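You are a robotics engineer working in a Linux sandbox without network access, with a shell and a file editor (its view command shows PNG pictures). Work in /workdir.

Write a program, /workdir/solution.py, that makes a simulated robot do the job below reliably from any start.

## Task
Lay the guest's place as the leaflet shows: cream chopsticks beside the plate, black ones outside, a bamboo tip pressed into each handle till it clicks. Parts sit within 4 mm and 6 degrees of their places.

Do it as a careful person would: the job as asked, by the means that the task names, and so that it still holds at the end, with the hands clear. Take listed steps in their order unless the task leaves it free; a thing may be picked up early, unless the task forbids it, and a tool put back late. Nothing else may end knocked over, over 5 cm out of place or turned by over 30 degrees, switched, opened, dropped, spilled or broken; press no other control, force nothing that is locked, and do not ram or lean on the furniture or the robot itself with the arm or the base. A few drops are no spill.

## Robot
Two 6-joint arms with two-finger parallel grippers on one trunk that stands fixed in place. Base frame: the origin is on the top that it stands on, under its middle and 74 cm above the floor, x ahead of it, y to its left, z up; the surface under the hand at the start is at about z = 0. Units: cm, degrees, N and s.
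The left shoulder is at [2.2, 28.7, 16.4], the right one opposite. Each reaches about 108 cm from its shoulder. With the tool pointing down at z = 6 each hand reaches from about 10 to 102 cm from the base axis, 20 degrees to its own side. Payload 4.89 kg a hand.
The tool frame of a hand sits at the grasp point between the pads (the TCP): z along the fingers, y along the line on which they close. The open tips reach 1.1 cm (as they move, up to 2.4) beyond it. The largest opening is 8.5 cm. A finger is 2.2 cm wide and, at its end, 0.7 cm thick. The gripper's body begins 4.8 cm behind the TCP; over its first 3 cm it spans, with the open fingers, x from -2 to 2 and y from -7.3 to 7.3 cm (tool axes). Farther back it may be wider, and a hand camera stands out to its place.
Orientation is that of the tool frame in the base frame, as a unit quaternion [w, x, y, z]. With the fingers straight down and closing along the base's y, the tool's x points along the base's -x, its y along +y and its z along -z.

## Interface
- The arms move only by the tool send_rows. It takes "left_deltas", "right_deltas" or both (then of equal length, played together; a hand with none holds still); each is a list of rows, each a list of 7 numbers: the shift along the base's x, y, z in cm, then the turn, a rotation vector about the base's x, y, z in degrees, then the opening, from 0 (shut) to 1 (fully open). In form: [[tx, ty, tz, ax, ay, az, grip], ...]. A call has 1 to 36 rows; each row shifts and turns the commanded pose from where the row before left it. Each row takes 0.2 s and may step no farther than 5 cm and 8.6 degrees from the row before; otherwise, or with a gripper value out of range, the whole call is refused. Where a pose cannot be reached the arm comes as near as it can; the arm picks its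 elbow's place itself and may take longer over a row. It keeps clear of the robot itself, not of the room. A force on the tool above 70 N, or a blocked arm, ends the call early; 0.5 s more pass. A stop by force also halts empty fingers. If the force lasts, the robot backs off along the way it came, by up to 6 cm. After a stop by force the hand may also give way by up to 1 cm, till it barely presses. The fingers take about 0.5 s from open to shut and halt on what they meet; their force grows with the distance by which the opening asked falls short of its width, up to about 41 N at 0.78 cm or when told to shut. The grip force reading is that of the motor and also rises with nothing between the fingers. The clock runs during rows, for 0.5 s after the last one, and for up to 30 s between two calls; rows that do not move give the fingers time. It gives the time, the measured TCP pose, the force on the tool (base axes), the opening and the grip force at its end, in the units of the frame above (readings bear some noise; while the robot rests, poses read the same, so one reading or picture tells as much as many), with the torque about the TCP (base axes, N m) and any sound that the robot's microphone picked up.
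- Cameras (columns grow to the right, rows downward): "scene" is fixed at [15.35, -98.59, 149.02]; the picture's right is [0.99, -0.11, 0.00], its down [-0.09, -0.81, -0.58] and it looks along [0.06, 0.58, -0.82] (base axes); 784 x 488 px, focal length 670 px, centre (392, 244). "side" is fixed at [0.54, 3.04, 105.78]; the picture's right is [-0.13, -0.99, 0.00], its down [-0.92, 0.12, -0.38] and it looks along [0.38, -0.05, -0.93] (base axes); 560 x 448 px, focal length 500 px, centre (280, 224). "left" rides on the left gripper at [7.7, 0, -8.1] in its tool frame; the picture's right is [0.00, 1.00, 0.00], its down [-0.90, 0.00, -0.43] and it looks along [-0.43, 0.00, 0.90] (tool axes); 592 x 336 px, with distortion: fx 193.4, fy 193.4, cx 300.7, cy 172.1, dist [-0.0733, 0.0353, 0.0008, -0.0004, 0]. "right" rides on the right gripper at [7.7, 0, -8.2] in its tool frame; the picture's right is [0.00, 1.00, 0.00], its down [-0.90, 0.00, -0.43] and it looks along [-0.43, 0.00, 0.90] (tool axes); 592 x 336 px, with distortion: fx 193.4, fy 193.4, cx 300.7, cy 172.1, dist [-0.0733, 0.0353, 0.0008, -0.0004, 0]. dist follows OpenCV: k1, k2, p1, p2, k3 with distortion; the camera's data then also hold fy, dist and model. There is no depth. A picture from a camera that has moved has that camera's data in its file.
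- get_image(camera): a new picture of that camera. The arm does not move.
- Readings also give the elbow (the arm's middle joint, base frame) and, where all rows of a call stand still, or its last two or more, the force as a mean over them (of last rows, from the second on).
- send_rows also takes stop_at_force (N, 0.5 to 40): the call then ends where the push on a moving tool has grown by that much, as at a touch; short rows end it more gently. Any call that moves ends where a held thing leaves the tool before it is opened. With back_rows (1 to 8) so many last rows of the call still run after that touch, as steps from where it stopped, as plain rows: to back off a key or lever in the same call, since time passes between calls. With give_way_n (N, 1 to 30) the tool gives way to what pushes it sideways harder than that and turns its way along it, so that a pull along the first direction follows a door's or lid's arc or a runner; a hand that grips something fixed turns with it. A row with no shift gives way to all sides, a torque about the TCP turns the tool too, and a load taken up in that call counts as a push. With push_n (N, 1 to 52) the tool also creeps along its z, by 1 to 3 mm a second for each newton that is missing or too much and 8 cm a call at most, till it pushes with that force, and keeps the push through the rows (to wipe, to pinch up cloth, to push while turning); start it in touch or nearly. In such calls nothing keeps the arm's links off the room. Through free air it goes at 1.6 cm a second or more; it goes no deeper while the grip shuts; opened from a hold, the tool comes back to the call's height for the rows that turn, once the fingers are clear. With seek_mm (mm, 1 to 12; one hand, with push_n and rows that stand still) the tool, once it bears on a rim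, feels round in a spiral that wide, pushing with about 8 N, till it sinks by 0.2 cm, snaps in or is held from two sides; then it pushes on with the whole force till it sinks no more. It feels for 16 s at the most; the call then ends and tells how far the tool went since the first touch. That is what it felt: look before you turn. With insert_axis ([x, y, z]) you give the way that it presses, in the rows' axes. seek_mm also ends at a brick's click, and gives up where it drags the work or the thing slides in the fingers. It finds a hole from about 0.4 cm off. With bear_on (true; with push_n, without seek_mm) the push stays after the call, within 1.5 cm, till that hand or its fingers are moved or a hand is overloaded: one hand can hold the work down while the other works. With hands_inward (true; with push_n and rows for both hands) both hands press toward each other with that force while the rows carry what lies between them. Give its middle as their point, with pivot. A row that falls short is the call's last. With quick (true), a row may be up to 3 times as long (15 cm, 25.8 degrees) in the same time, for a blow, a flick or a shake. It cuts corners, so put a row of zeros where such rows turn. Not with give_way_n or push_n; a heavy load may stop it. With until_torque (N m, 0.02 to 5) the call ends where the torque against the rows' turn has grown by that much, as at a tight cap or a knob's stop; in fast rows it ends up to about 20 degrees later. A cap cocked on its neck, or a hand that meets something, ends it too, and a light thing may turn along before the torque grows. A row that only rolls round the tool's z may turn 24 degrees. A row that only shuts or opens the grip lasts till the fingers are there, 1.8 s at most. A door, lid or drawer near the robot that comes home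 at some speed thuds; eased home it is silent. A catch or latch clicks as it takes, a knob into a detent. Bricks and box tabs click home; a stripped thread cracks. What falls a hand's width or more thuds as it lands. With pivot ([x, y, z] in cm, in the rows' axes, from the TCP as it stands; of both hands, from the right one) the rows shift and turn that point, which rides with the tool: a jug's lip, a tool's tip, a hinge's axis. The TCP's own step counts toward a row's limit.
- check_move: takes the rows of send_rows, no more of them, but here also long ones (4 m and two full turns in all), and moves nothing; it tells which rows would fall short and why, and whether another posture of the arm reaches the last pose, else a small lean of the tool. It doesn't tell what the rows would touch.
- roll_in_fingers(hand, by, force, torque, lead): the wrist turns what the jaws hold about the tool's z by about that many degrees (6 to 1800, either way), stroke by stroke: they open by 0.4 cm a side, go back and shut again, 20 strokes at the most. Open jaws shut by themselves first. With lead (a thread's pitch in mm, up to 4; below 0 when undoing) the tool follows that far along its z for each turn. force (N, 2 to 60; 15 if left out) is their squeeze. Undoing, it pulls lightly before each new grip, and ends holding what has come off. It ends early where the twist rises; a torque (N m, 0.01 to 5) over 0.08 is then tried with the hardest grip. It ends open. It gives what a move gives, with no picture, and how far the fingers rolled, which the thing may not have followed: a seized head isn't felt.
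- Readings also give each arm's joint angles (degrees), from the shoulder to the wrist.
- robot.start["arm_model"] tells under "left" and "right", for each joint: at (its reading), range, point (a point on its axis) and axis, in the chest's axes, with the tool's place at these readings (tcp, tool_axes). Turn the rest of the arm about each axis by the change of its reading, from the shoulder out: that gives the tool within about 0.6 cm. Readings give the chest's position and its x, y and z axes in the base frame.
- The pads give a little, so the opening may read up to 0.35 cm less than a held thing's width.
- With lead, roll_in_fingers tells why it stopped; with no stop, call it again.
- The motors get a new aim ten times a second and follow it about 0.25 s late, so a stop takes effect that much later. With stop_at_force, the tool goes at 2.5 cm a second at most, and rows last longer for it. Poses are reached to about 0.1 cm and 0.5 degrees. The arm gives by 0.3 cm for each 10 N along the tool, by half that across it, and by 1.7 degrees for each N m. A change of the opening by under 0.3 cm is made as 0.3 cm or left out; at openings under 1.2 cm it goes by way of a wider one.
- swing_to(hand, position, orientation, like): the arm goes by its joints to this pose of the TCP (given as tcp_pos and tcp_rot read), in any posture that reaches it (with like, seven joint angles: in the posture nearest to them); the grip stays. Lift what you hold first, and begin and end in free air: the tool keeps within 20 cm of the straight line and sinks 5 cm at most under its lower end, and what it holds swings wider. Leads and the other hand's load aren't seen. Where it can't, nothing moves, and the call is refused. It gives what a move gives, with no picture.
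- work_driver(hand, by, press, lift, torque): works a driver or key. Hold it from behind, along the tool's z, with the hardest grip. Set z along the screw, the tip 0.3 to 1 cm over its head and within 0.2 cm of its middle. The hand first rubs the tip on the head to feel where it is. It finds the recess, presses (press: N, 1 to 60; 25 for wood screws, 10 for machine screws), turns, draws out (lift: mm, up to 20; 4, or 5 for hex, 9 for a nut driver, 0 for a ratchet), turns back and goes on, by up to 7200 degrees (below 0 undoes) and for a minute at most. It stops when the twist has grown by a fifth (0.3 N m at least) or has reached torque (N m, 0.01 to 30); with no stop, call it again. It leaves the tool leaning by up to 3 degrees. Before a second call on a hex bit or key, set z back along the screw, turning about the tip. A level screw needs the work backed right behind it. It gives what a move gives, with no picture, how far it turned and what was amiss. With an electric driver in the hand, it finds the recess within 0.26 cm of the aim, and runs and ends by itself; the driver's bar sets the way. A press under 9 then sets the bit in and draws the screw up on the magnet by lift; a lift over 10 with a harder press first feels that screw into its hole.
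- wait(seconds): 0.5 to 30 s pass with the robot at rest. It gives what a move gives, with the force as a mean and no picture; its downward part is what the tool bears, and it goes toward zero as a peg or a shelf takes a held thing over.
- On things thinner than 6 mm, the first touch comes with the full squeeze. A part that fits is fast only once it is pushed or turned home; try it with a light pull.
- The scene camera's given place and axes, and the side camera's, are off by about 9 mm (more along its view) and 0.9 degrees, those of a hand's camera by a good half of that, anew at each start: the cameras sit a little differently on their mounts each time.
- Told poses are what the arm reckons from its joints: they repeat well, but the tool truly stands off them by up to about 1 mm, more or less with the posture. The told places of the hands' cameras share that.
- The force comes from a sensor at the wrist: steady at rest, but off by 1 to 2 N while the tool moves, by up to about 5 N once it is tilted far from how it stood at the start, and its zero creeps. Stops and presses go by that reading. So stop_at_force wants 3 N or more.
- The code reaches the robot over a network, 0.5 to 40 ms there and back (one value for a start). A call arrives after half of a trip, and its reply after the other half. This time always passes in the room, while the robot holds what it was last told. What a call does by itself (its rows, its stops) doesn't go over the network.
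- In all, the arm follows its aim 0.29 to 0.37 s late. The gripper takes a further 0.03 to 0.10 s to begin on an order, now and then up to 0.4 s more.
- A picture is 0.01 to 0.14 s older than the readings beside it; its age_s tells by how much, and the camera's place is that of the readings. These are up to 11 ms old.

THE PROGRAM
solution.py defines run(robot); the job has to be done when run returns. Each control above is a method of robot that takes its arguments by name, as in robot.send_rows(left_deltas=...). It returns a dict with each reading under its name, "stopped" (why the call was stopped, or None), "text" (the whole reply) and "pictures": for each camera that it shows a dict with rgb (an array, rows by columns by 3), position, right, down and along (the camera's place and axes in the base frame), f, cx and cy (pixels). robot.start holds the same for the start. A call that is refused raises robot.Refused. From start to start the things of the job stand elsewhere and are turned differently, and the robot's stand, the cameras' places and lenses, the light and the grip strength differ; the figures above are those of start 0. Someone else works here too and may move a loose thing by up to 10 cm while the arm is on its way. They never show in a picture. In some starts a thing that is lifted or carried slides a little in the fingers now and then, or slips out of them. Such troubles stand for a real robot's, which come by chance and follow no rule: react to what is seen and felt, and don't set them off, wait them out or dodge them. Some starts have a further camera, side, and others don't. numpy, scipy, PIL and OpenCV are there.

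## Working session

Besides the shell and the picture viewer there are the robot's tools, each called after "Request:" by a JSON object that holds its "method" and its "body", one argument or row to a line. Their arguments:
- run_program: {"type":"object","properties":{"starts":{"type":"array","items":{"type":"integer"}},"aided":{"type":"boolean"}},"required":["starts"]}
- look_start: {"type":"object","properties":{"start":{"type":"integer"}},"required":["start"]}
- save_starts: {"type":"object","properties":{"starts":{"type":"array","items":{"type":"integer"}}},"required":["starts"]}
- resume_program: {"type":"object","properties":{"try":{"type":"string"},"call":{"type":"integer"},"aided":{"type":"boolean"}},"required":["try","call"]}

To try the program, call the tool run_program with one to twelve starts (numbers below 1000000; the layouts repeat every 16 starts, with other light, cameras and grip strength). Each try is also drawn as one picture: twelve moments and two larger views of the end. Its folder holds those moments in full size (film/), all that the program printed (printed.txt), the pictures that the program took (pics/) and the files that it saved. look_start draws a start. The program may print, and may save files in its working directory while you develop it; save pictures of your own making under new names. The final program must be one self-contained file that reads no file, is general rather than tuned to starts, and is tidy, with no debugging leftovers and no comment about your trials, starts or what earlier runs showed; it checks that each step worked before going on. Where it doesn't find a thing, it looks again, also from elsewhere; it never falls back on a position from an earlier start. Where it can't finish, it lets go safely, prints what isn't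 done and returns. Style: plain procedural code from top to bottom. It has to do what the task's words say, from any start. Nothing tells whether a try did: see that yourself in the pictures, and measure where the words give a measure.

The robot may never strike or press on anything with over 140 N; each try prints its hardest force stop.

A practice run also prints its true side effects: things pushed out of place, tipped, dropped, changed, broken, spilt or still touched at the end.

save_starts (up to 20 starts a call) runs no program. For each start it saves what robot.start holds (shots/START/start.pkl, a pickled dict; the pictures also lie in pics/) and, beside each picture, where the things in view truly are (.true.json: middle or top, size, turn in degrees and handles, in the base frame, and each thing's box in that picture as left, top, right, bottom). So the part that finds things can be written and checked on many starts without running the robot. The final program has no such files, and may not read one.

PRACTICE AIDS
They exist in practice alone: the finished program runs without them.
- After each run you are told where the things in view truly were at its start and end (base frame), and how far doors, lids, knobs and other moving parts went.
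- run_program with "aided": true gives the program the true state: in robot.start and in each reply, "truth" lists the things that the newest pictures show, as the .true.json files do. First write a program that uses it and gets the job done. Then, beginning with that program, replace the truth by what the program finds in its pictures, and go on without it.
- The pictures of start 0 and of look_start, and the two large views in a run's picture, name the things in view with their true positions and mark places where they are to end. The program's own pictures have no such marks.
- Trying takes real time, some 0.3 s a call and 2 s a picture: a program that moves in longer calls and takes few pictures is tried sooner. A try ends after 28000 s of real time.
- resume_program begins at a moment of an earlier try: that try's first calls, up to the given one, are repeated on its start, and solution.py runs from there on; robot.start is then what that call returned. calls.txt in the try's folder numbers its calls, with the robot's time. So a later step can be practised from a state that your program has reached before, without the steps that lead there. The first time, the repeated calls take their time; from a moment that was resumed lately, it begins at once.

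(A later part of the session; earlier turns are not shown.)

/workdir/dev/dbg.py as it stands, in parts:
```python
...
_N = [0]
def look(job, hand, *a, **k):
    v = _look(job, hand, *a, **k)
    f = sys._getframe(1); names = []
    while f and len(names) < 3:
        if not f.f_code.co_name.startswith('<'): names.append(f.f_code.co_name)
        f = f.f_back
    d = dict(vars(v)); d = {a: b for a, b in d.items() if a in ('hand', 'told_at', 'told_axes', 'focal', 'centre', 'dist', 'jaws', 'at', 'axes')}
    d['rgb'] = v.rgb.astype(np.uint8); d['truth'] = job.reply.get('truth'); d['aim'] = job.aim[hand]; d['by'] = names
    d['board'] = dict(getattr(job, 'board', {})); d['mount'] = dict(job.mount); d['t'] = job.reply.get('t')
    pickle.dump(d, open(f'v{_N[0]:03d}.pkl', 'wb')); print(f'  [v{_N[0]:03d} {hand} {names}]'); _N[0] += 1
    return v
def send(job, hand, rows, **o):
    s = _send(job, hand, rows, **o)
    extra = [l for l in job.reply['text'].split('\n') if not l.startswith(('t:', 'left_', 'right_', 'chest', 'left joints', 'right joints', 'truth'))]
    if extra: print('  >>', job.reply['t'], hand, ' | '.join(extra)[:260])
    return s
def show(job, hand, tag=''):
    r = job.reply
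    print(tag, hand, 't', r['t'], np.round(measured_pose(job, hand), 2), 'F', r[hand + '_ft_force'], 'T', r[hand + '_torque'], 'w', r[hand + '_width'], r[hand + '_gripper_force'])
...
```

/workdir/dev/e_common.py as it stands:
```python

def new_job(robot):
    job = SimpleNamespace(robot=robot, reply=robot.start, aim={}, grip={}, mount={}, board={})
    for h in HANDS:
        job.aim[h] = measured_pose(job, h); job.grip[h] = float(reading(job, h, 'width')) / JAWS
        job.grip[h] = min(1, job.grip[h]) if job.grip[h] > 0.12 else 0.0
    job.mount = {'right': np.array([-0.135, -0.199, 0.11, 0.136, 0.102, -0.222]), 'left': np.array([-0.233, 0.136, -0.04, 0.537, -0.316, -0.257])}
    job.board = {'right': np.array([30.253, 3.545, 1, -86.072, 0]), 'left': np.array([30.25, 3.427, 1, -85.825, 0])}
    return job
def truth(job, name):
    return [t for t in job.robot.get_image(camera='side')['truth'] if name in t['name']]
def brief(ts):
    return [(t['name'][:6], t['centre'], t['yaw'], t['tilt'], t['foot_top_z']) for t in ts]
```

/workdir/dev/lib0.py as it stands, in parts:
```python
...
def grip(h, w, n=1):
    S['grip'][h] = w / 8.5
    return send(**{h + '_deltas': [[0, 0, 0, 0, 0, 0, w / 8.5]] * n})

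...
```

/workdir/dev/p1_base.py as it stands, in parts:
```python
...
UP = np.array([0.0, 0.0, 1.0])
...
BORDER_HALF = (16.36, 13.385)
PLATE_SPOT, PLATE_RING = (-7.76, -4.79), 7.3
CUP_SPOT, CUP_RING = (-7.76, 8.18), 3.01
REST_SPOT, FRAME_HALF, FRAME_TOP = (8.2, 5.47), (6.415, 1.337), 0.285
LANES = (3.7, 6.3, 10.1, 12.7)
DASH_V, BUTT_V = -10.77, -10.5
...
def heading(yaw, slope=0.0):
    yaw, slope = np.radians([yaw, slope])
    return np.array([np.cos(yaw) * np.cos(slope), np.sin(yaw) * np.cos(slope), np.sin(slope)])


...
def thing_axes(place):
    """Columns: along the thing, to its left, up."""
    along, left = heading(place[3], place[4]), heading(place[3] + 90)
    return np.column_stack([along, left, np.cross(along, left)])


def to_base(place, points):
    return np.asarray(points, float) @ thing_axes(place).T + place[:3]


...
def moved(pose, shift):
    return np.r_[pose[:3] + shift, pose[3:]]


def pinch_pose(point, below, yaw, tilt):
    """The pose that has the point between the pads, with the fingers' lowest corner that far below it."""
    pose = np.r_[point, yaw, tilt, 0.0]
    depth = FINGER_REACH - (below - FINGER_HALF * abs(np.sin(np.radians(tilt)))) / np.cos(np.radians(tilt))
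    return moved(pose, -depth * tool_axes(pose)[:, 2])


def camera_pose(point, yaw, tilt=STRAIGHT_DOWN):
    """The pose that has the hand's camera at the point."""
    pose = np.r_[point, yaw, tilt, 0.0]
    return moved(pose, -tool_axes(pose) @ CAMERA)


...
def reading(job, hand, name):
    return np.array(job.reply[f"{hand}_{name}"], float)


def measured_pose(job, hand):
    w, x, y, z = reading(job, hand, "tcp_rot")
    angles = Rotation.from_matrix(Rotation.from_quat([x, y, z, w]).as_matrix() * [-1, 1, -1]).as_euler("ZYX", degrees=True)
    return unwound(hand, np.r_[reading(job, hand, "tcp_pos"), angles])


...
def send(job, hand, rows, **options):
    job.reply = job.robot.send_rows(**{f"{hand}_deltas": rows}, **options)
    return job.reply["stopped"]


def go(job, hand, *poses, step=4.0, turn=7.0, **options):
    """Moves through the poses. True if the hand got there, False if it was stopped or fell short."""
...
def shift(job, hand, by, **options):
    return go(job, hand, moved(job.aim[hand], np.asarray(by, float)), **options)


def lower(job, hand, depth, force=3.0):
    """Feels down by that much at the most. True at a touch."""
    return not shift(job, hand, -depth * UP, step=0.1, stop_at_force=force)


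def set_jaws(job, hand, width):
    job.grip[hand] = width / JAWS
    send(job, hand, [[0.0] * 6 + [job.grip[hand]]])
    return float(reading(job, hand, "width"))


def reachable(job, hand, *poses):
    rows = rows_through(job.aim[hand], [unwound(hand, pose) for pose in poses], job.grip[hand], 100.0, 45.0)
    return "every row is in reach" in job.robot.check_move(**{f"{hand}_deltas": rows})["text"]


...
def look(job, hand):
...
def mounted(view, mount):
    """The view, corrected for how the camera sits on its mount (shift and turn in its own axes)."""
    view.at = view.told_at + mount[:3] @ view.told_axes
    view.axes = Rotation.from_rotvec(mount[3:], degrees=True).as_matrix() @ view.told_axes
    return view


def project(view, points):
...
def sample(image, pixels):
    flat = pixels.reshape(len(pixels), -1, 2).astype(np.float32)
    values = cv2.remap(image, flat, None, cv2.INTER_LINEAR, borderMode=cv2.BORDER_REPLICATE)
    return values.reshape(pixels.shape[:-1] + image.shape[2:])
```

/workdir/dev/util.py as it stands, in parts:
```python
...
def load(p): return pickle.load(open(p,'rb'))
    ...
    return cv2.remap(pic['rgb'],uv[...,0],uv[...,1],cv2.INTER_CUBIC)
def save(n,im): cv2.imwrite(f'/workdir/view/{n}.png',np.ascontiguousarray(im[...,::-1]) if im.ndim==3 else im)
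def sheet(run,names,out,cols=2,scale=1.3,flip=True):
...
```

View /workdir/view/a.png

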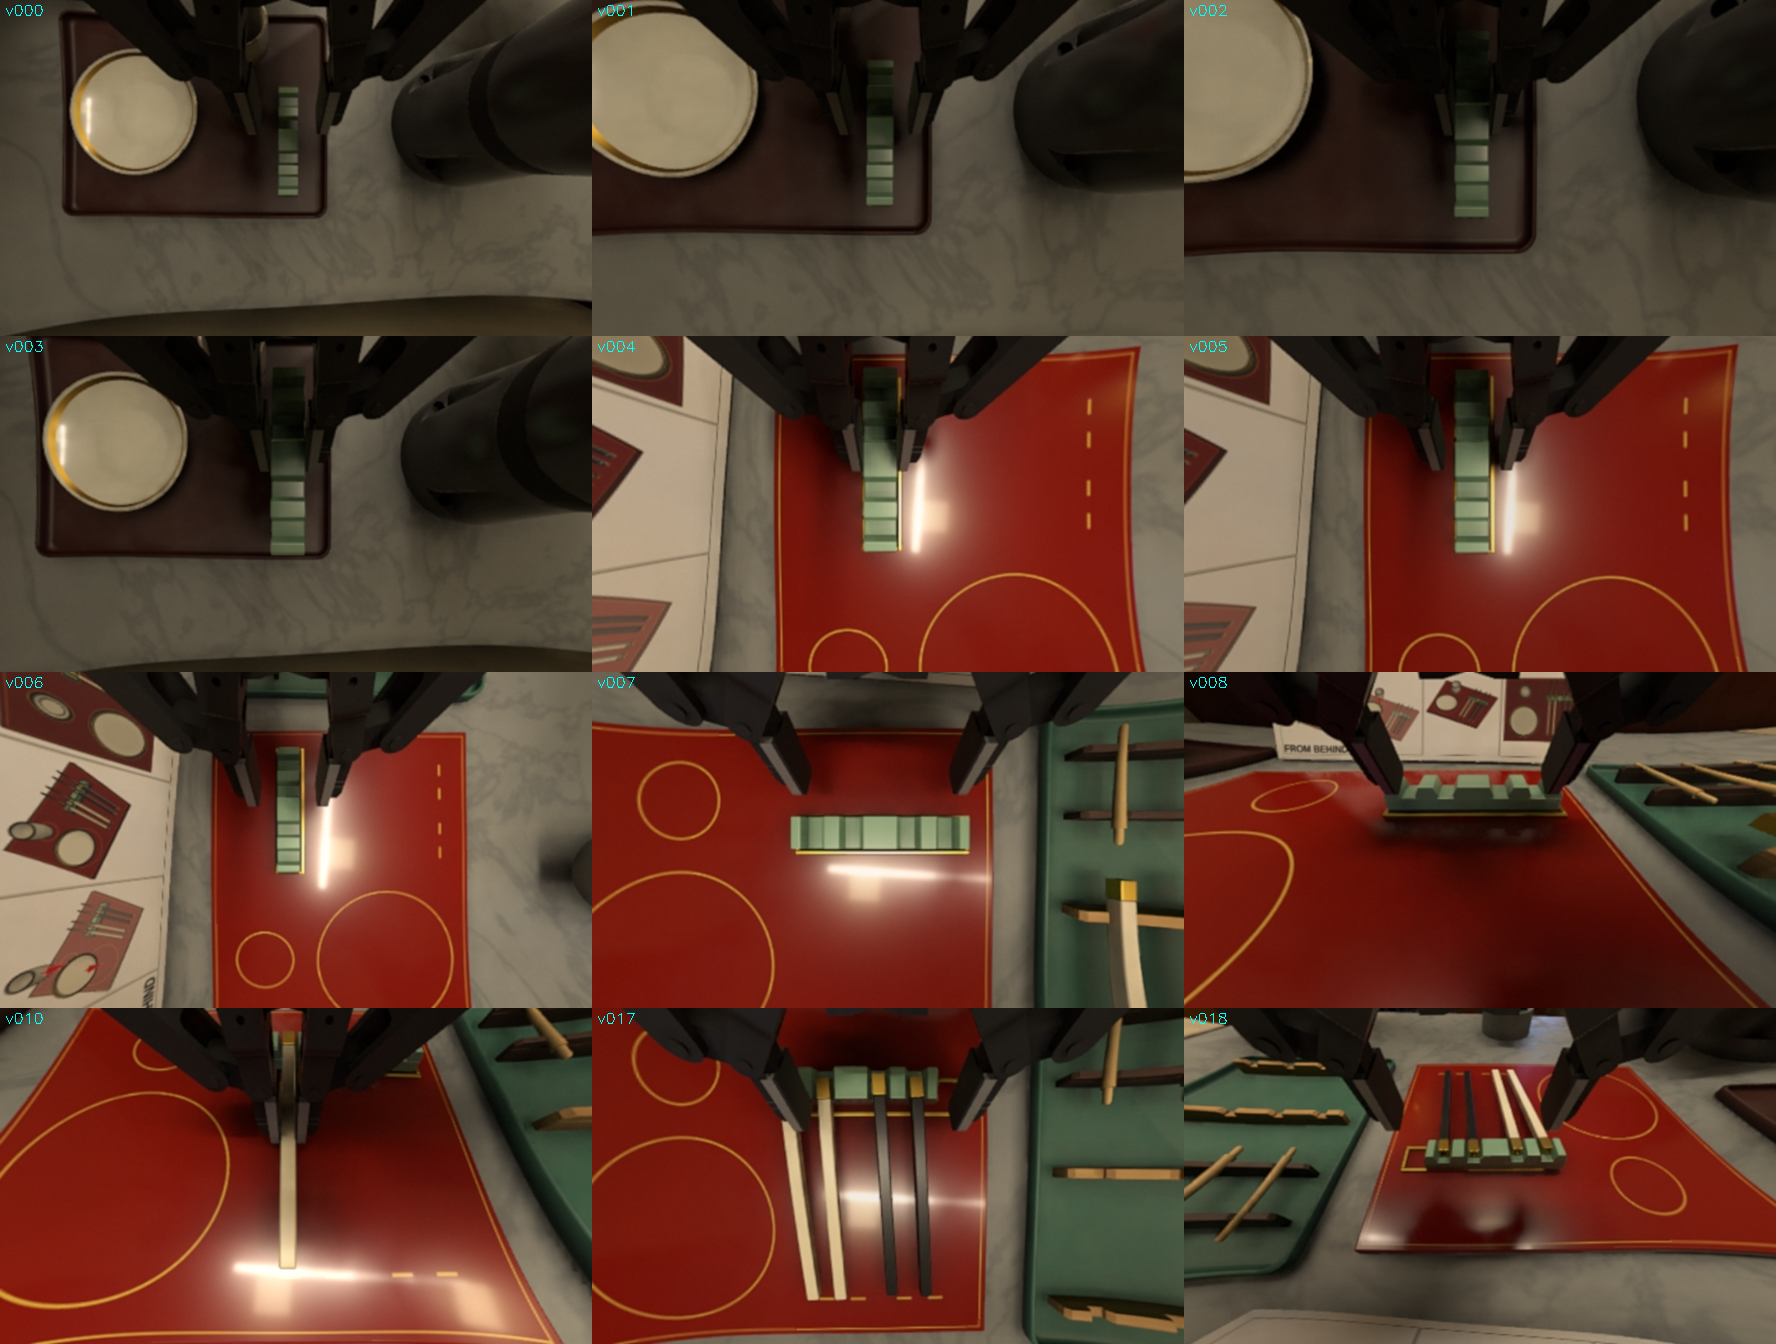

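```bash
cd /workdir; sed -n 1,24p runs/009_start0/calls.txt; cd dev; python3 - <<'EOF'
s=open('dbg.py').read()
s=s.replace("if not f.f_code.co_name.startswith('<'): names.append(f.f_code.co_name)","if not f.f_code.co_name.startswith(('<', '_')) and f.f_code.co_name != 'run': names.append(f.f_code.co_name)")
s=s.replace("print(f'  [v{_N[0]:03d} {hand} {names}]')","print(f'  [v{_N[0]:03d} {hand} {\" \".join(names)}]')")
s=s.replace("' | '.join(extra)[:260])","' | '.join(extra).replace(\"the force on the tool changed by as much as was asked; the commanded pose now lies on the row's line, as far along as the tool got\", 'touch')[:420])")
open('dbg.py','w').write(s)
EOF
cat > e8.py <<'EOF'
def run(robot):
    job = new_job(robot)
    T = truth(job, '')
    h = 'right'; job.grip[h] = 0
    b = job.board[h]
    show(job, h, 'start')
    send(job, h, [[0.0] * 7] * 3, push_n=8, seek_mm=4, insert_axis=[0, 0, -1]); show(job, h, 'seek')
    job.aim[h] = measured_pose(job, h)
    job.reply = robot.wait(seconds=0.5); show(job, h, 'wait')
    set_jaws(job, h, 3.6); show(job, h, 'open'); look(job, h); shift(job, h, [0, 0, 6], step=2); look(job, h)
    go(job, 'left', [34, 35, 35, 0, 0, 0])
    set_jaws(job, h, 8.5)
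    go(job, h, camera_pose(to_base(b, [8.2, 5.5, 15]), b[3] + 90)); look(job, h)
    go(job, h, np.r_[to_base(b, [8.2, 2, 6]), b[3] + 90, -25, 0]); look(job, h)
    print(brief(truth(job, 'rest')), brief(truth(job, 'board')))
    shift(job, h, [0, 0, 5]); set_jaws(job, h, 2.6)
    for k, t in enumerate([t for t in T if 'handle' in t['name'] and 'chop' in t['name']]):
        c = np.array(t['centre']); g = pinch_pose(c, 0.7, 3, 8)
        go(job, h, moved(g, [0, 0, 5])); look(job, h); go(job, h, g, step=1)
        set_jaws(job, h, 0)
        shift(job, h, [0, 0, 4], step=1)
        p = pinch_pose(to_base(b, [LANES[k], -2.25, 1.0]), 0.7, b[3] + 90, 4)
        go(job, h, moved(p, [0, 0, 4]), step=2); go(job, h, moved(p, [0, 0, 0.8]), step=1); look(job, h)
        print(lower(job, h, 1.3)); show(job, h, 'down'); print(p)
        set_jaws(job, h, 1.9); shift(job, h, [0, 0, 5], step=2); set_jaws(job, h, 2.6)
    go(job, h, camera_pose(to_base(b, [8.2, 0, 15]), b[3] + 90)); set_jaws(job, h, 8.5); look(job, h)
    go(job, h, np.r_[to_base(b, [8.2, 8, 8]), b[3] - 90, -10, 0]); look(job, h)
    go(job, h, np.r_[to_base(b, [13, 0, 6]), b[3] + 180, -35, 0]); look(job, h)
    print(brief(truth(job, 'chopstick handle')))
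    go(job, h, [34, -25, 20, 0, 0, 0])
EOF
cat p1_base.py dbg.py e_common.py e8.py > ../solution.py
```

```text
1 2.1 s send_rows
2 4.7 s send_rows
3 6.2 s send_rows
4 6.2 s check_move
5 12.7 s send_rows
6 12.7 s get_image
7 13.8 s send_rows
8 13.8 s get_image
9 15.3 s send_rows
10 16.4 s send_rows
11 16.5 s get_image
12 18.6 s send_rows
13 18.6 s get_image
14 24.3 s send_rows
15 26.4 s send_rows
16 26.5 s get_image
17 28.2 s send_rows
18 29.3 s send_rows
19 29.3 s get_image
20 30.9 s send_rows
21 30.9 s get_image
22 33.4 s send_rows
23 34.7 s send_rows
24 38.0 s send_rows
```

Request:
{"method": "resume_program", "body": {
  "try": "009_start0",
  "call": 17,
  "aided": true
}}

```text
start 0: the program ran to its end; ended at 144 s after 74 calls; force stops 0; side effects: none; picture: runs/010_start0/film.png
truly, at the start (base frame, cm): lacquer place board middle [30.2, 3.4, 0.7], turned -86.0 degrees; chopstick rest middle [26.2, 43.2, 1.4], turned -93.0 degrees; bone plate middle [43.0, 39.0, 1.7], turned -93.0 degrees; handleless cup middle [30.4, 32.0, 3.1], turned -93.0 degrees; cream chopstick handle middle [25.9, -22.2, 2.2], turned -87.0 degrees; cream chopstick handle middle [26.2, -27.2, 2.2], turned -87.0 degrees; black chopstick handle middle [26.4, -32.2, 2.2], turned -87.0 degrees; black chopstick handle middle [26.7, -37.2, 2.2], turned -87.0 degrees; bamboo tip middle [41.0, -21.5, 2.0], turned -87.0 degrees; bamboo tip middle [41.3, -26.5, 2.0], turned -87.0 degrees; bamboo tip middle [41.5, -31.4, 2.0], turned -87.0 degrees; bamboo tip middle [41.8, -36.5, 2.0], turned -87.0 degrees; place setting leaflet middle [58.6, 3.5, 13.3], turned -90.0 degrees; china tray middle [37.0, 39.4, 0.7], turned -93.0 degrees; chopstick tray middle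 [32.2, -29.4, 1.1], turned -87.0 degrees
truly, at the end (base frame, cm): lacquer place board middle [29.8, 3.3, 0.7], turned -86.0 degrees; chopstick rest middle [35.8, -4.5, 1.9], turned -86.0 degrees; bone plate middle [43.0, 39.0, 1.7], turned -93.0 degrees; handleless cup middle [30.4, 32.0, 3.1], turned -93.0 degrees; cream chopstick handle middle [28.4, -0.4, 2.0], turned -87.0 degrees; cream chopstick handle middle [28.4, -2.9, 2.0], turned -87.0 degrees; black chopstick handle middle [28.8, -6.7, 2.0], turned -87.0 degrees; black chopstick handle middle [28.9, -9.4, 2.0], turned -87.0 degrees; bamboo tip middle [41.0, -21.5, 2.0], turned -87.0 degrees; bamboo tip middle [41.3, -26.5, 2.0], turned -87.0 degrees; bamboo tip middle [41.5, -31.4, 2.0], turned -87.0 degrees; bamboo tip middle [41.7, -36.5, 2.0], turned -87.0 degrees; chopstick tray middle [32.2, -29.4, 1.1], turned -87.0 degrees; china tray middle [37.0, 39.4, 0.7], turned -93.0 degrees; place setting leaflet middle [58.6, 3.5, 13.3], turned -90.0 degrees
start right t 28.2 [ 36.41  -5.29   4.88 -86.08  25.34   0.05] F [1.0, 0.2, -0.7] T [0.08, 0.17, 0.07] w 2.21 40.7
  >> 45.6 right the right tool went since the first touch: [-0.59, -0.25, -0.4]
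seek right t 45.6 [ 35.84  -5.51   4.46 -85.85  25.09   0.34] F [7.6, -5.4, 5.6] T [0.13, 0.21, -0.06] w 2.21 40.9
wait right t 46.6 [ 35.84  -5.51   4.46 -85.85  25.09   0.34] F [7.1, -5.1, 6.0] T [0.07, 0.15, -0.08] w 2.21 40.9
open right t 48.5 [ 35.84  -5.51   4.46 -85.85  25.09   0.34] F [2.1, 0.0, -1.6] T [0.1, 0.26, 0.14] w 3.6 0.0
  [v000 right ]
  [v001 right ]
  [v002 right ]
  [v003 right ]
[('chopst', [35.8, -4.5, 1.9], -86.0, 0, [1.0, 2.8])] [('lacque', [29.8, 3.3, 0.7], -86.0, 0, [0.0, 1.4])]
  [v004 right ]
  [v005 right ]
  >> 74.3 right stopped in row 5 (right hand): touch
True
down right t 74.3 [28.22 -0.32  4.17  3.99  4.04 -0.66] F [0.8, -0.5, 0.2] T [-0.15, 0.06, -0.09] w 0.89 40.5
[28.39 -0.29  3.8   3.93  4.    0.  ]
  [v006 right ]
  [v007 right ]
  >> 90.4 right stopped in row 5 (right hand): touch
True
down right t 90.4 [28.48 -2.86  4.37  4.01  3.9   0.02] F [-0.1, -1.1, 0.4] T [-0.05, -0.01, -0.08] w 0.89 41.0
[28.57 -2.89  3.8   3.93  4.    0.  ]
  [v008 right ]
  [v009 right ]
  >> 107.3 right stopped in row 7 (right hand): touch
True
down right t 107.3 [28.89 -6.76  4.26  3.79  4.01  0.13] F [0.2, -0.5, 0.8] T [-0.02, 0.04, -0.04] w 0.89 40.7
[28.83 -6.68  3.8   3.93  4.    0.  ]
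  [v010 right ]
  [v011 right ]
  >> 124.2 right stopped in row 6 (right hand): touch
True
down right t 124.2 [29.06 -9.28  4.3   4.12  3.79 -0.21] F [0.5, 0.1, 0.3] T [-0.11, 0.06, -0.04] w 0.89 40.1
[29.   -9.27  3.8   3.93  4.    0.  ]
  [v012 right ]
  [v013 right ]
  [v014 right ]
[('cream ', [28.4, -0.4, 2.0], -87.0, 86, [1.0, 3.1]), ('cream ', [28.4, -2.9, 2.0], -87.0, 86, [1.0, 3.1]), ('black ', [28.8, -6.7, 2.0], -87.0, 86, [1.0, 3.1]), ('black ', [28.9, -9.4, 2.0], -87.0, 86, [1.0, 3.1])]
```

```bash
cd /workdir/dev; python3 - <<'EOF'
from util import *
ims=[]
for n,(x0,y0) in (('v002',(170,100)),('v003',(170,80)),('v012',(170,40)),('v013',(170,90)),('v014',(100,90)),('v014',(300,90))):
    im=load(f'../runs/010_start0/{n}.pkl')['rgb'][::-1,::-1]
    ims.append(cv2.resize(np.ascontiguousarray(im[y0:y0+130,x0:x0+240]),None,fx=3.6,fy=3.6,interpolation=cv2.INTER_CUBIC))
save('a',np.vstack([np.hstack(ims[i:i+2]) for i in (0,2,4)]))
EOF
tail -8 ../runs/010_start0/calls.txt
```

```text
84 130.9 s send_rows
85 130.9 s get_image
86 137.1 s send_rows
87 137.1 s get_image
88 140.6 s send_rows
89 140.6 s get_image
90 140.7 s get_image
91 144.4 s send_rows
```

View /workdir/view/a.png

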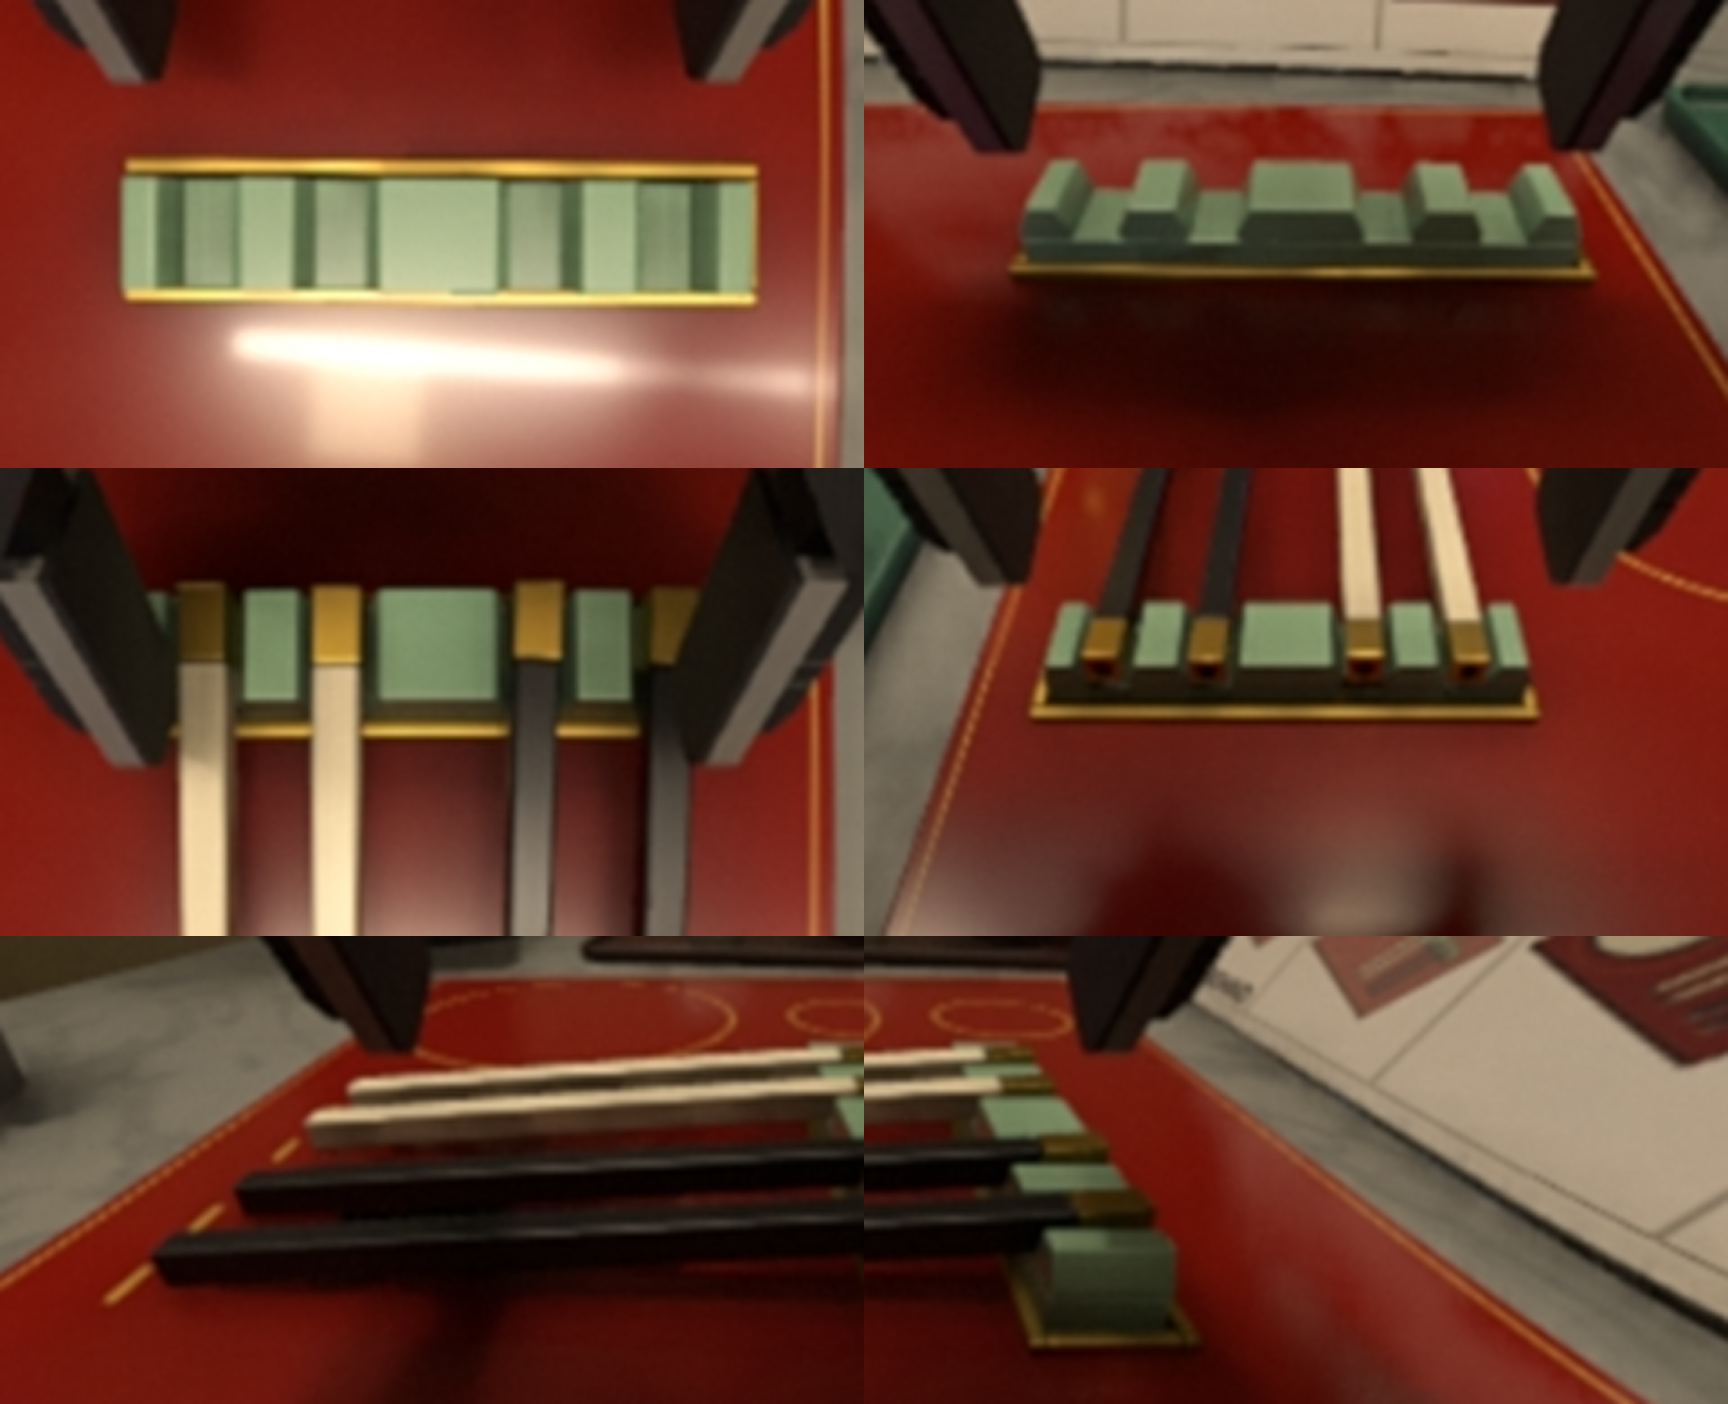

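```bash
cd /workdir/dev; cat > p2_board.py <<'EOF'


def in_sight(view, points):
    """Which points fall in the part of the picture that the gripper leaves free."""
    column, row = np.moveaxis(project(view, points), -1, 0)
    local = (points - view.at) @ view.axes.T
    inside = (local[..., 2] > 4) & (np.abs(column - 296) < 288) & (np.abs(row - 168) < 160)
    aside = np.abs(column - view.centre[0])
    gap = 7.6 * view.jaws
    fingers = (row > 192) & (aside > gap) & (aside < gap + 45 + 1.9 * np.maximum(row - 225, 0))
    return inside & ~fingers & (row < 300)


def profiles(view, image, points, tangents, steps):
    """Samples the image across lines. Gives the samples, the lines' pixels and their normals in the picture."""
    pixels = project(view, points)
    along = project(view, points + 0.05 * tangents) - pixels
    along /= np.linalg.norm(along, axis=1, keepdims=True) + 1e-9
    normals = along[:, ::-1] * [-1, 1]
    across = pixels[:, None] + steps[:, None] * normals[:, None]
    return np.mean([sample(image, across + k * along[:, None]) for k in (-1.5, -0.5, 0.5, 1.5)], 0), pixels, normals


def peaks(response, steps, reach):
    """Where each row of the response peaks within the reach, and how high; zero if it only rises to an end."""
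    near = np.abs(steps) <= reach + 0.25
    response, steps = response[:, near], steps[near]
    best = response[:, 1:-1].argmax(1) + 1
    before, top, after = (response[np.arange(len(best)), best + k] for k in (-1, 0, 1))
    between = np.clip(0.5 * (before - after) / np.minimum(before - 2 * top + after, -1e-9), -1, 1)
    return steps[best] + between * (steps[1] - steps[0]), np.where((top >= before) & (top >= after), top, 0.0)


# ---------------------------------------------------------------- the board

def gold_lines(covered):
    """Points on the board's gold lines, with the lines' directions."""
    lines = [([u, DASH_V, 0], [1, 0, 0]) for u in LANES if "handle" not in covered]
    for kind, (u, v), radius in (("plate", PLATE_SPOT, PLATE_RING), ("cup", CUP_SPOT, CUP_RING)):
        if kind not in covered:
            lines += [(heading(angle) * radius + [u, v, 0], heading(angle + 90)) for angle in np.arange(0, 360, 45 / radius)]
    boxes = [((0, 0), BORDER_HALF, 0.0)] + ([] if "rest" in covered else [(REST_SPOT, FRAME_HALF, FRAME_TOP)])
    for (u, v), (a, b), z in boxes:
        for side in (-1, 1):
            lines += [([u + t, v + side * b, z], [1, 0, 0]) for t in np.arange(0.7 - a, a - 0.6, 0.6)]
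            lines += [([u + side * a, v + t, z], [0, 1, 0]) for t in np.arange(0.7 - b, b - 0.6, 0.6)]
    return np.array(lines, float).transpose(1, 0, 2)


def trace_lines(view, board, lines, reach):
    """The line points that show in the view, with the pixels where they do and their normals."""
    steps = np.arange(-reach - 8, reach + 8.01, 0.25)
    points = to_base(board, lines[0])
    gold, pixels, normals = profiles(view, view.rgb[..., 1] - view.rgb[..., 2], points, lines[1] @ thing_axes(board).T, steps)
    offsets, strength = peaks(-ndimage.gaussian_filter1d(gold, 6.0, axis=1, order=2) * 36, steps, reach)
    seen = in_sight(view, points)
    seen &= strength > max(1.5, 0.3 * np.percentile(strength[seen], 75) if seen.any() else 0)
    return lines[0][seen], (pixels + offsets[:, None] * normals)[seen], normals[seen]


def fit_board(views, board, mount, covered=(), calibrate=False, reaches=(6, 3, 1.5)):
    """Fits the board's place, and if asked the camera's mount, to the gold lines. Also gives how many points agree."""
    lines = gold_lines(covered)
    free = [0, 1, 3, 5, 6, 7, 8, 9, 10] if calibrate else [0, 1, 3]
    state = np.r_[board, mount]

    def misfit(change):
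        trial = state.copy()
        trial[free] += change
        errors = [np.sum((project(mounted(view, trial[5:]), to_base(trial[:5], points)) - pixels) * normals, 1)
                  for view, (points, pixels, normals) in zip(views, traces)]
        return np.concatenate(errors + [0.3 * change])

    for reach in reaches:
        traces = [trace_lines(mounted(view, state[5:]), state[:5], lines, reach) for view in views]
        fit = least_squares(misfit, np.zeros(len(free)), loss="cauchy", f_scale=reach / 5, diff_step=None)
        state[free] += fit.x
    for view in views:
        mounted(view, state[5:])
    return state[:5], state[5:], int(np.sum(np.abs(fit.fun[:-len(free)]) < 0.5))
EOF
cat > dv.py <<'EOF'
import pickle, glob, sys, os, time
import numpy as np, cv2
from types import SimpleNamespace
_src=''.join(open(f).read() for f in sorted(glob.glob('/workdir/dev/p[0-9]_*.py')))
exec(compile(_src,'sol','exec'),globals())
np.set_printoptions(precision=2, suppress=True, linewidth=170)
def rdir(r): return glob.glob(f'/workdir/runs/{int(r):03d}_*')[0]
def V(r,i):
    d=pickle.load(open(f'{rdir(r)}/v{i:03d}.pkl','rb')); v=SimpleNamespace(**d); v.rgb=v.rgb.astype(np.float32); v.mounts=d['mount']; v.mount=d['mount'][v.hand]; v.tag=f'{r}/{i}'
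    return mounted(v,v.mount)
def nviews(r): return len(glob.glob(rdir(r)+'/v*.pkl'))
def save(n,im): cv2.imwrite(f'/workdir/view/{n}.png',np.ascontiguousarray(np.clip(im,0,255).astype(np.uint8)[...,::-1]) if im.ndim==3 else np.clip(im,0,255).astype(np.uint8))
def draw(v,P=None,scale=2,crop=None,px=None,text=None,gain=1):
    im=cv2.resize(np.clip(v.rgb*gain,0,255).astype(np.uint8),None,fx=scale,fy=scale,interpolation=cv2.INTER_CUBIC)
    for Q,c in ((None if P is None else project(v,np.asarray(P,float)),(0,255,255)),(px,(255,0,255))):
        if Q is not None:
            for p in Q.reshape(-1,2): cv2.circle(im,tuple(int(round(((a+.5)*scale-.5)*8)) for a in p),8,c,-1,cv2.LINE_AA,3)
    if crop: im=im[int(crop[1]*scale):int((crop[1]+crop[3])*scale),int(crop[0]*scale):int((crop[0]+crop[2])*scale)]
    im=np.ascontiguousarray(im[::-1,::-1]); cv2.putText(im,text or v.tag,(4,14),0,0.5,(0,255,255),1)
    return im
def grid(n,ims,cols):
    h=max(i.shape[0] for i in ims); w=max(i.shape[1] for i in ims)
    ims=[np.pad(i if i.ndim==3 else np.dstack([i]*3),((0,h-i.shape[0]),(0,w-i.shape[1]),(0,0))) for i in ims]
    while len(ims)%cols: ims.append(ims[0]*0)
    save(n,np.vstack([np.hstack(ims[i:i+cols]) for i in range(0,len(ims),cols)]))
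EOF
cat > t4.py <<'EOF'
from dv import *
for i in (0,1,2,3,5,7,9,11,12,13,14):
    v=V(10,i); t=time.time()
    b,m,n=fit_board([v],v.board['right'],v.mount,covered=('rest','handle'),reaches=(10,5,2,1.5)); print(i,b,n,round(time.time()-t,2))
ims=[]
for r,i in ((10,0),(10,2),(10,5),(9,3)):
    v=V(r,i); v.mount=v.mount
    uu,vv=np.meshgrid(np.arange(0,592,4.),np.arange(0,336,4.))
    und=cv2.undistortPoints(np.stack([uu,vv],-1).reshape(-1,1,2),np.array([[v.focal[0],0,v.centre[0]],[0,v.focal[1],v.centre[1]],[0,0,1]]),np.array(v.dist))[:,0]
    P=v.at+15*np.c_[und,np.ones(len(und))]@v.axes
    ims.append(draw(v,P[~in_sight(v,P)],1.5,gain=1.5))
grid('a',ims,2)
EOF
python3 t4.py
```

```text
0 [ 29.97   3.31   1.   -86.24   0.  ] 54 0.04
1 [ 29.93   3.33   1.   -86.27   0.  ] 147 0.02
2 [ 29.97   3.35   1.   -86.26   0.  ] 93 0.02
3 [ 29.88   3.37   1.   -86.23   0.  ] 77 0.02
5 [ 29.89   3.43   1.   -86.18   0.  ] 74 0.02
7 [ 29.89   3.39   1.   -86.23   0.  ] 74 0.02
9 [ 29.89   3.34   1.   -86.3    0.  ] 62 0.02
11 [ 29.88   3.3    1.   -86.28   0.  ] 54 0.02
12 [ 29.94   3.34   1.   -86.24   0.  ] 71 0.02
13 [ 29.96   3.31   1.   -86.29   0.  ] 139 0.02
14 [ 29.92   3.22   1.   -86.28   0.  ] 104 0.03
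```

View /workdir/view/a.png

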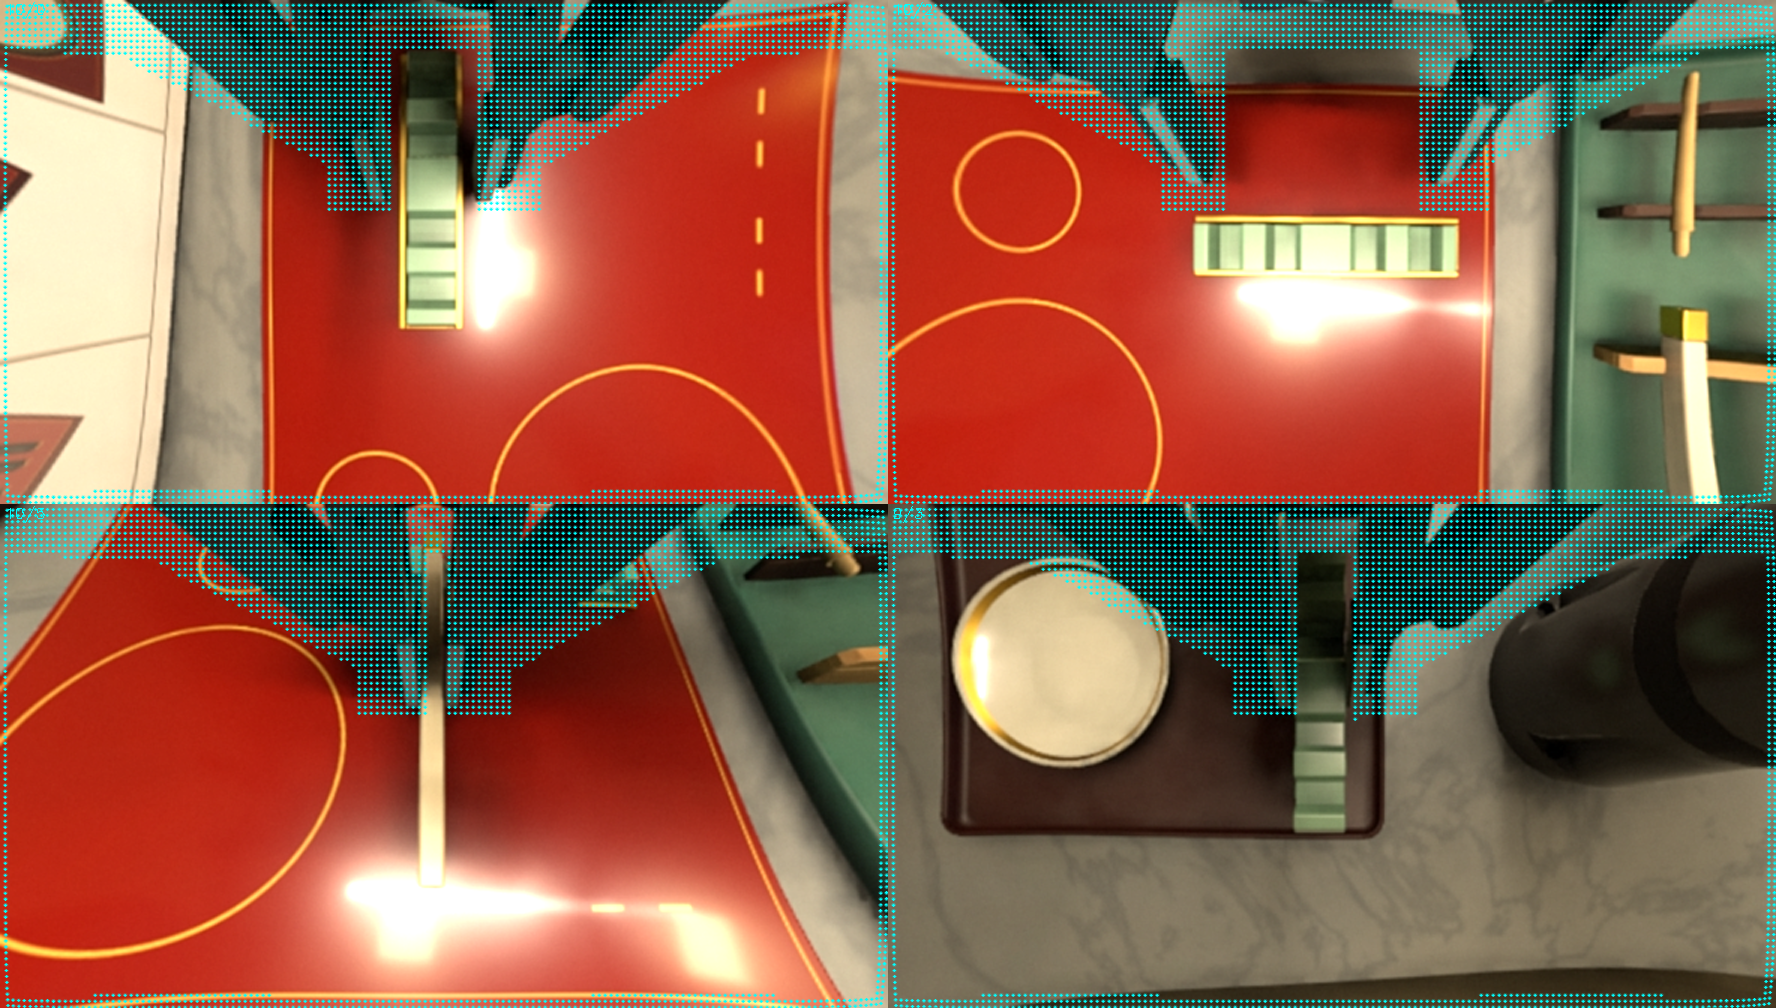

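```bash
cd /workdir/dev; cat > e9.py <<'EOF'
SL = 4.1
def run(robot):
    job = new_job(robot)
    job.board = {'right': np.array([29.92, 3.34, 1, -86.26, 0]), 'left': np.array([29.92, 3.22, 1, -86.0, 0])}
    T, H = 'right', 'left'
    set_jaws(job, T, 2.4); set_jaws(job, H, 1.8)
    c = np.array([41.0, -21.4, 2.0]) + 0.35 * heading(3)
    g = pinch_pose(c, 1.05, 3, 20)
    go(job, T, moved(g, [0, 0, 5])); look(job, T); go(job, T, g, step=1); look(job, T)
    set_jaws(job, T, 0); show(job, T, 'grip'); look(job, T)
    shift(job, T, [0, 0, 4], step=1); look(job, T)
    b = job.board[H]
    hp = pinch_pose(to_base(b, [LANES[0], -4.5, 0.45 + 5.5 * 0.0717]), 0.65, b[3] + 90, -8)
    print(reachable(job, H, moved(hp, [0, 0, 5]), hp))
    go(job, H, moved(hp, [0, 0, 5])); look(job, H); go(job, H, hp, step=1); show(job, H, 'pre'); look(job, H)
    set_jaws(job, H, 0); show(job, H, 'grip'); look(job, H)
    b = job.board[T]
    axis = heading(b[3] + 90, SL)
    mouth = to_base(b, [LANES[0], 6.5, 0.45 + 16.5 * 0.0715])
    tp = pinch_pose(mouth + 4.7 * axis, 1.05, b[3] + 90, 20)
    off = tp[:3] - (mouth + 4.7 * axis)
    tp = np.r_[mouth + 4.7 * axis + Rotation.from_rotvec(-SL * heading(b[3] + 180), degrees=True).apply(off), b[3] + 90, 20 - SL, 0]
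    print(tp, reachable(job, T, moved(tp, 0.6 * axis + 4 * UP), tp))
    go(job, T, moved(tp, 0.6 * axis + 4 * UP)); go(job, T, moved(tp, 0.6 * axis), step=1); show(job, T, 'standoff'); look(job, T); look(job, H)
    job.reply = robot.wait(seconds=0.5); show(job, T, 'zero'); show(job, H, 'zero')
    for k in range(22):
        shift(job, T, -0.12 * axis); job.reply = robot.wait(seconds=0.5)
        f = reading(job, T, 'ft_force'); fh = reading(job, H, 'ft_force')
        print(k, round((measured_pose(job, T)[:3] - tp[:3]) @ -axis, 2), f, fh, reading(job, T, 'width'), reading(job, T, 'torque'))
        if k % 5 == 4: look(job, T)
        if f @ axis > 32: break
    look(job, T); look(job, H)
    print(brief(truth(job, 'tip')), brief(truth(job, 'cream')))
EOF
cat p1_base.py p2_board.py dbg.py e_common.py e9.py > ../solution.py
```

```text
(no output)
```

Request:
{"method": "resume_program", "body": {
  "try": "010_start0",
  "call": 91,
  "aided": true
}}

```text
start 0: the program ran to its end; ended at 208 s after 75 calls; force stops 0; side effects: cv tip1 is still touched; cv handle2 is still touched; picture: runs/011_start0/film.png
truly, at the start (base frame, cm): lacquer place board middle [30.2, 3.4, 0.7], turned -86.0 degrees; chopstick rest middle [26.2, 43.2, 1.4], turned -93.0 degrees; bone plate middle [43.0, 39.0, 1.7], turned -93.0 degrees; handleless cup middle [30.4, 32.0, 3.1], turned -93.0 degrees; cream chopstick handle middle [25.9, -22.2, 2.2], turned -87.0 degrees; cream chopstick handle middle [26.2, -27.2, 2.2], turned -87.0 degrees; black chopstick handle middle [26.4, -32.2, 2.2], turned -87.0 degrees; black chopstick handle middle [26.7, -37.2, 2.2], turned -87.0 degrees; bamboo tip middle [41.0, -21.5, 2.0], turned -87.0 degrees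; bamboo tip middle [41.3, -26.5, 2.0], turned -87.0 degrees; bamboo tip middle [41.5, -31.4, 2.0], turned -87.0 degrees; bamboo tip middle [41.8, -36.5, 2.0], turned -87.0 degrees; place setting leaflet middle [58.6, 3.5, 13.3], turned -90.0 degrees; china tray middle [37.0, 39.4, 0.7], turned -93.0 degrees; chopstick tray middle [32.2, -29.4, 1.1], turned -87.0 degrees
truly, at the end (base frame, cm): lacquer place board middle [29.8, 5.1, 0.7], turned -85.0 degrees; chopstick rest middle [35.9, -2.5, 2.0], turned -85.0 degrees; bone plate middle [43.0, 39.0, 1.7], turned -93.0 degrees; handleless cup middle [30.4, 32.0, 3.1], turned -93.0 degrees; cream chopstick handle middle [28.2, 1.6, 2.1], turned -87.0 degrees; cream chopstick handle middle [28.4, -0.9, 2.1], turned 174.0 degrees; black chopstick handle middle [28.9, -4.8, 2.1], turned -87.0 degrees; black chopstick handle middle [29.0, -7.6, 2.1], turned -85.0 degrees; bamboo tip middle [39.7, 0.3, 3.3], turned -87.0 degrees; bamboo tip middle [41.3, -26.5, 2.0], turned -87.0 degrees; bamboo tip middle [41.5, -31.4, 2.0], turned -87.0 degrees; bamboo tip middle [41.7, -36.5, 2.0], turned -87.0 degrees; place setting leaflet middle [58.6, 3.5, 13.3], turned -90.0 degrees; chopstick tray middle [32.2, -29.4, 1.1], turned -87.0 degrees; china tray middle [37.0, 39.4, 0.7], turned -93.0 degrees
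.3 [25.5  -0.89  4.09  4.13 -8.15  0.05] F [-0.6, 1.3, 7.5] T [0.0, 0.07, 0.0] w 1.82 0.6
  [v005 left ]
grip left t 160.4 [25.52 -0.95  4.14  3.11 -8.26 -0.11] F [-1.2, -2.5, 9.5] T [0.01, -0.02, -0.53] w 0.92 40.4
  [v006 left ]
[41.79  0.41  4.61  3.74 15.9   0.  ] True
standoff right t 163.9 [42.48  0.45  4.61  3.56 16.22 -0.19] F [0.0, -0.3, 0.6] T [0.06, 0.0, -0.03] w 0.53 38.0
  [v007 right ]
  [v008 left ]
zero right t 165.1 [42.48  0.45  4.61  3.56 16.22 -0.19] F [-0.2, -0.5, 0.9] T [0.08, -0.05, -0.02] w 0.53 37.8
zero left t 165.1 [25.54 -1.    4.13  3.24 -8.25 -0.35] F [-0.8, -4.3, 8.5] T [-0.04, 0.01, -0.51] w 0.92 40.5
0 -0.6 [-0.5 -0.2  0.3] [-0.5 -4.9  8.7] 0.53 [ 0.02 -0.05 -0.03]
1 -0.43 [-0.3 -0.8  0.2] [-0.5 -4.9  8.3] 0.53 [ 0.13 -0.02 -0.05]
2 -0.33 [-0.8 -0.6  0.4] [-0.6 -5.1  8.7] 0.53 [ 0.1  -0.1  -0.03]
3 -0.23 [ 0.3 -0.5 -0.1] [-0.6 -5.1  8.4] 0.53 [ 0.08  0.06 -0.03]
4 -0.07 [0.1 1.1 0.3] [-0.6 -5.2  8.3] 0.53 [-0.06  0.06 -0.03]
  [v009 right ]
5 0.01 [0.4 0.3 0.1] [-0.6 -5.3  8.3] 0.53 [-0.04  0.09  0.  ]
6 0.14 [ 1.2  2.8 -0.8] [-0.6 -5.4  8.5] 0.53 [-0.04  0.11 -0.1 ]
7 0.28 [0.  0.2 0.7] [-1.  -5.1  8.1] 0.53 [ 0.02  0.02 -0.03]
8 0.36 [ 1.6 -0.6  2.9] [-1.3 -5.2  8. ] 0.53 [0.03 0.13 0.01]
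9 0.46 [0.6 2.3 0.9] [-1.2 -5.2  8. ] 0.53 [ 0.05  0.03 -0.11]
  [v010 right ]
10 0.61 [2.9 0.5 2.9] [-1.7 -5.3  8. ] 0.53 [-0.04  0.14  0.01]
11 0.7 [2.9 2.6 3.5] [-1.6 -5.4  7.8] 0.53 [-0.04  0.18 -0.07]
12 0.83 [2.8 0.9 3.8] [-1.5 -5.2  7.3] 0.53 [-0.05  0.14 -0.01]
13 0.89 [3.4 2.7 3.4] [-2.2 -5.5  7.3] 0.53 [-0.02  0.14 -0.1 ]
14 0.94 [6.4 2.8 2.8] [-2.  -5.3  7.2] 0.53 [ 0.03  0.08 -0.13]
  [v011 right ]
15 0.98 [9.2 2.4 1.8] [-3.6 -5.3  7.8] 0.53 [ 0.08  0.   -0.13]
16 1.01 [12.   2.2  3. ] [-4.3 -5.5  7.6] 0.53 [ 0.03  0.02 -0.09]
17 1.04 [13.7  2.   3. ] [-5.9 -5.2  8.1] 0.53 [ 0.05 -0.06 -0.09]
18 1.07 [14.4  1.7  2.3] [-6.8 -5.2  8.2] 0.53 [ 0.06 -0.08 -0.08]
19 1.09 [16.9  3.   3.7] [-7.8 -5.5  8.3] 0.53 [ 0.12 -0.03 -0.14]
  [v012 right ]
20 1.15 [18.7  3.6  3.3] [-9.5 -5.6  8.3] 0.53 [ 0.08 -0.09 -0.14]
21 1.23 [21.2  3.2  2.9] [-11.3  -5.5   8.5] 0.53 [ 0.12 -0.11 -0.15]
  [v013 right ]
  [v014 left ]
[('bamboo', [39.7, 0.3, 3.3], -87.0, 86, [2.7, 4.0]), ('bamboo', [41.3, -26.5, 2.0], -87.0, 90, [1.6, 2.4]), ('bamboo', [41.5, -31.4, 2.0], -87.0, 90, [1.6, 2.4]), ('bamboo', [41.7, -36.5, 2.0], -87.0, 90, [1.6, 2.4])] [('cream ', [28.2, 1.6, 2.1], -87.0, 86, [1.0, 3.1]), ('cream ', [28.4, -0.9, 2.1], 174.0, 85, [1.0, 3.2])]
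```

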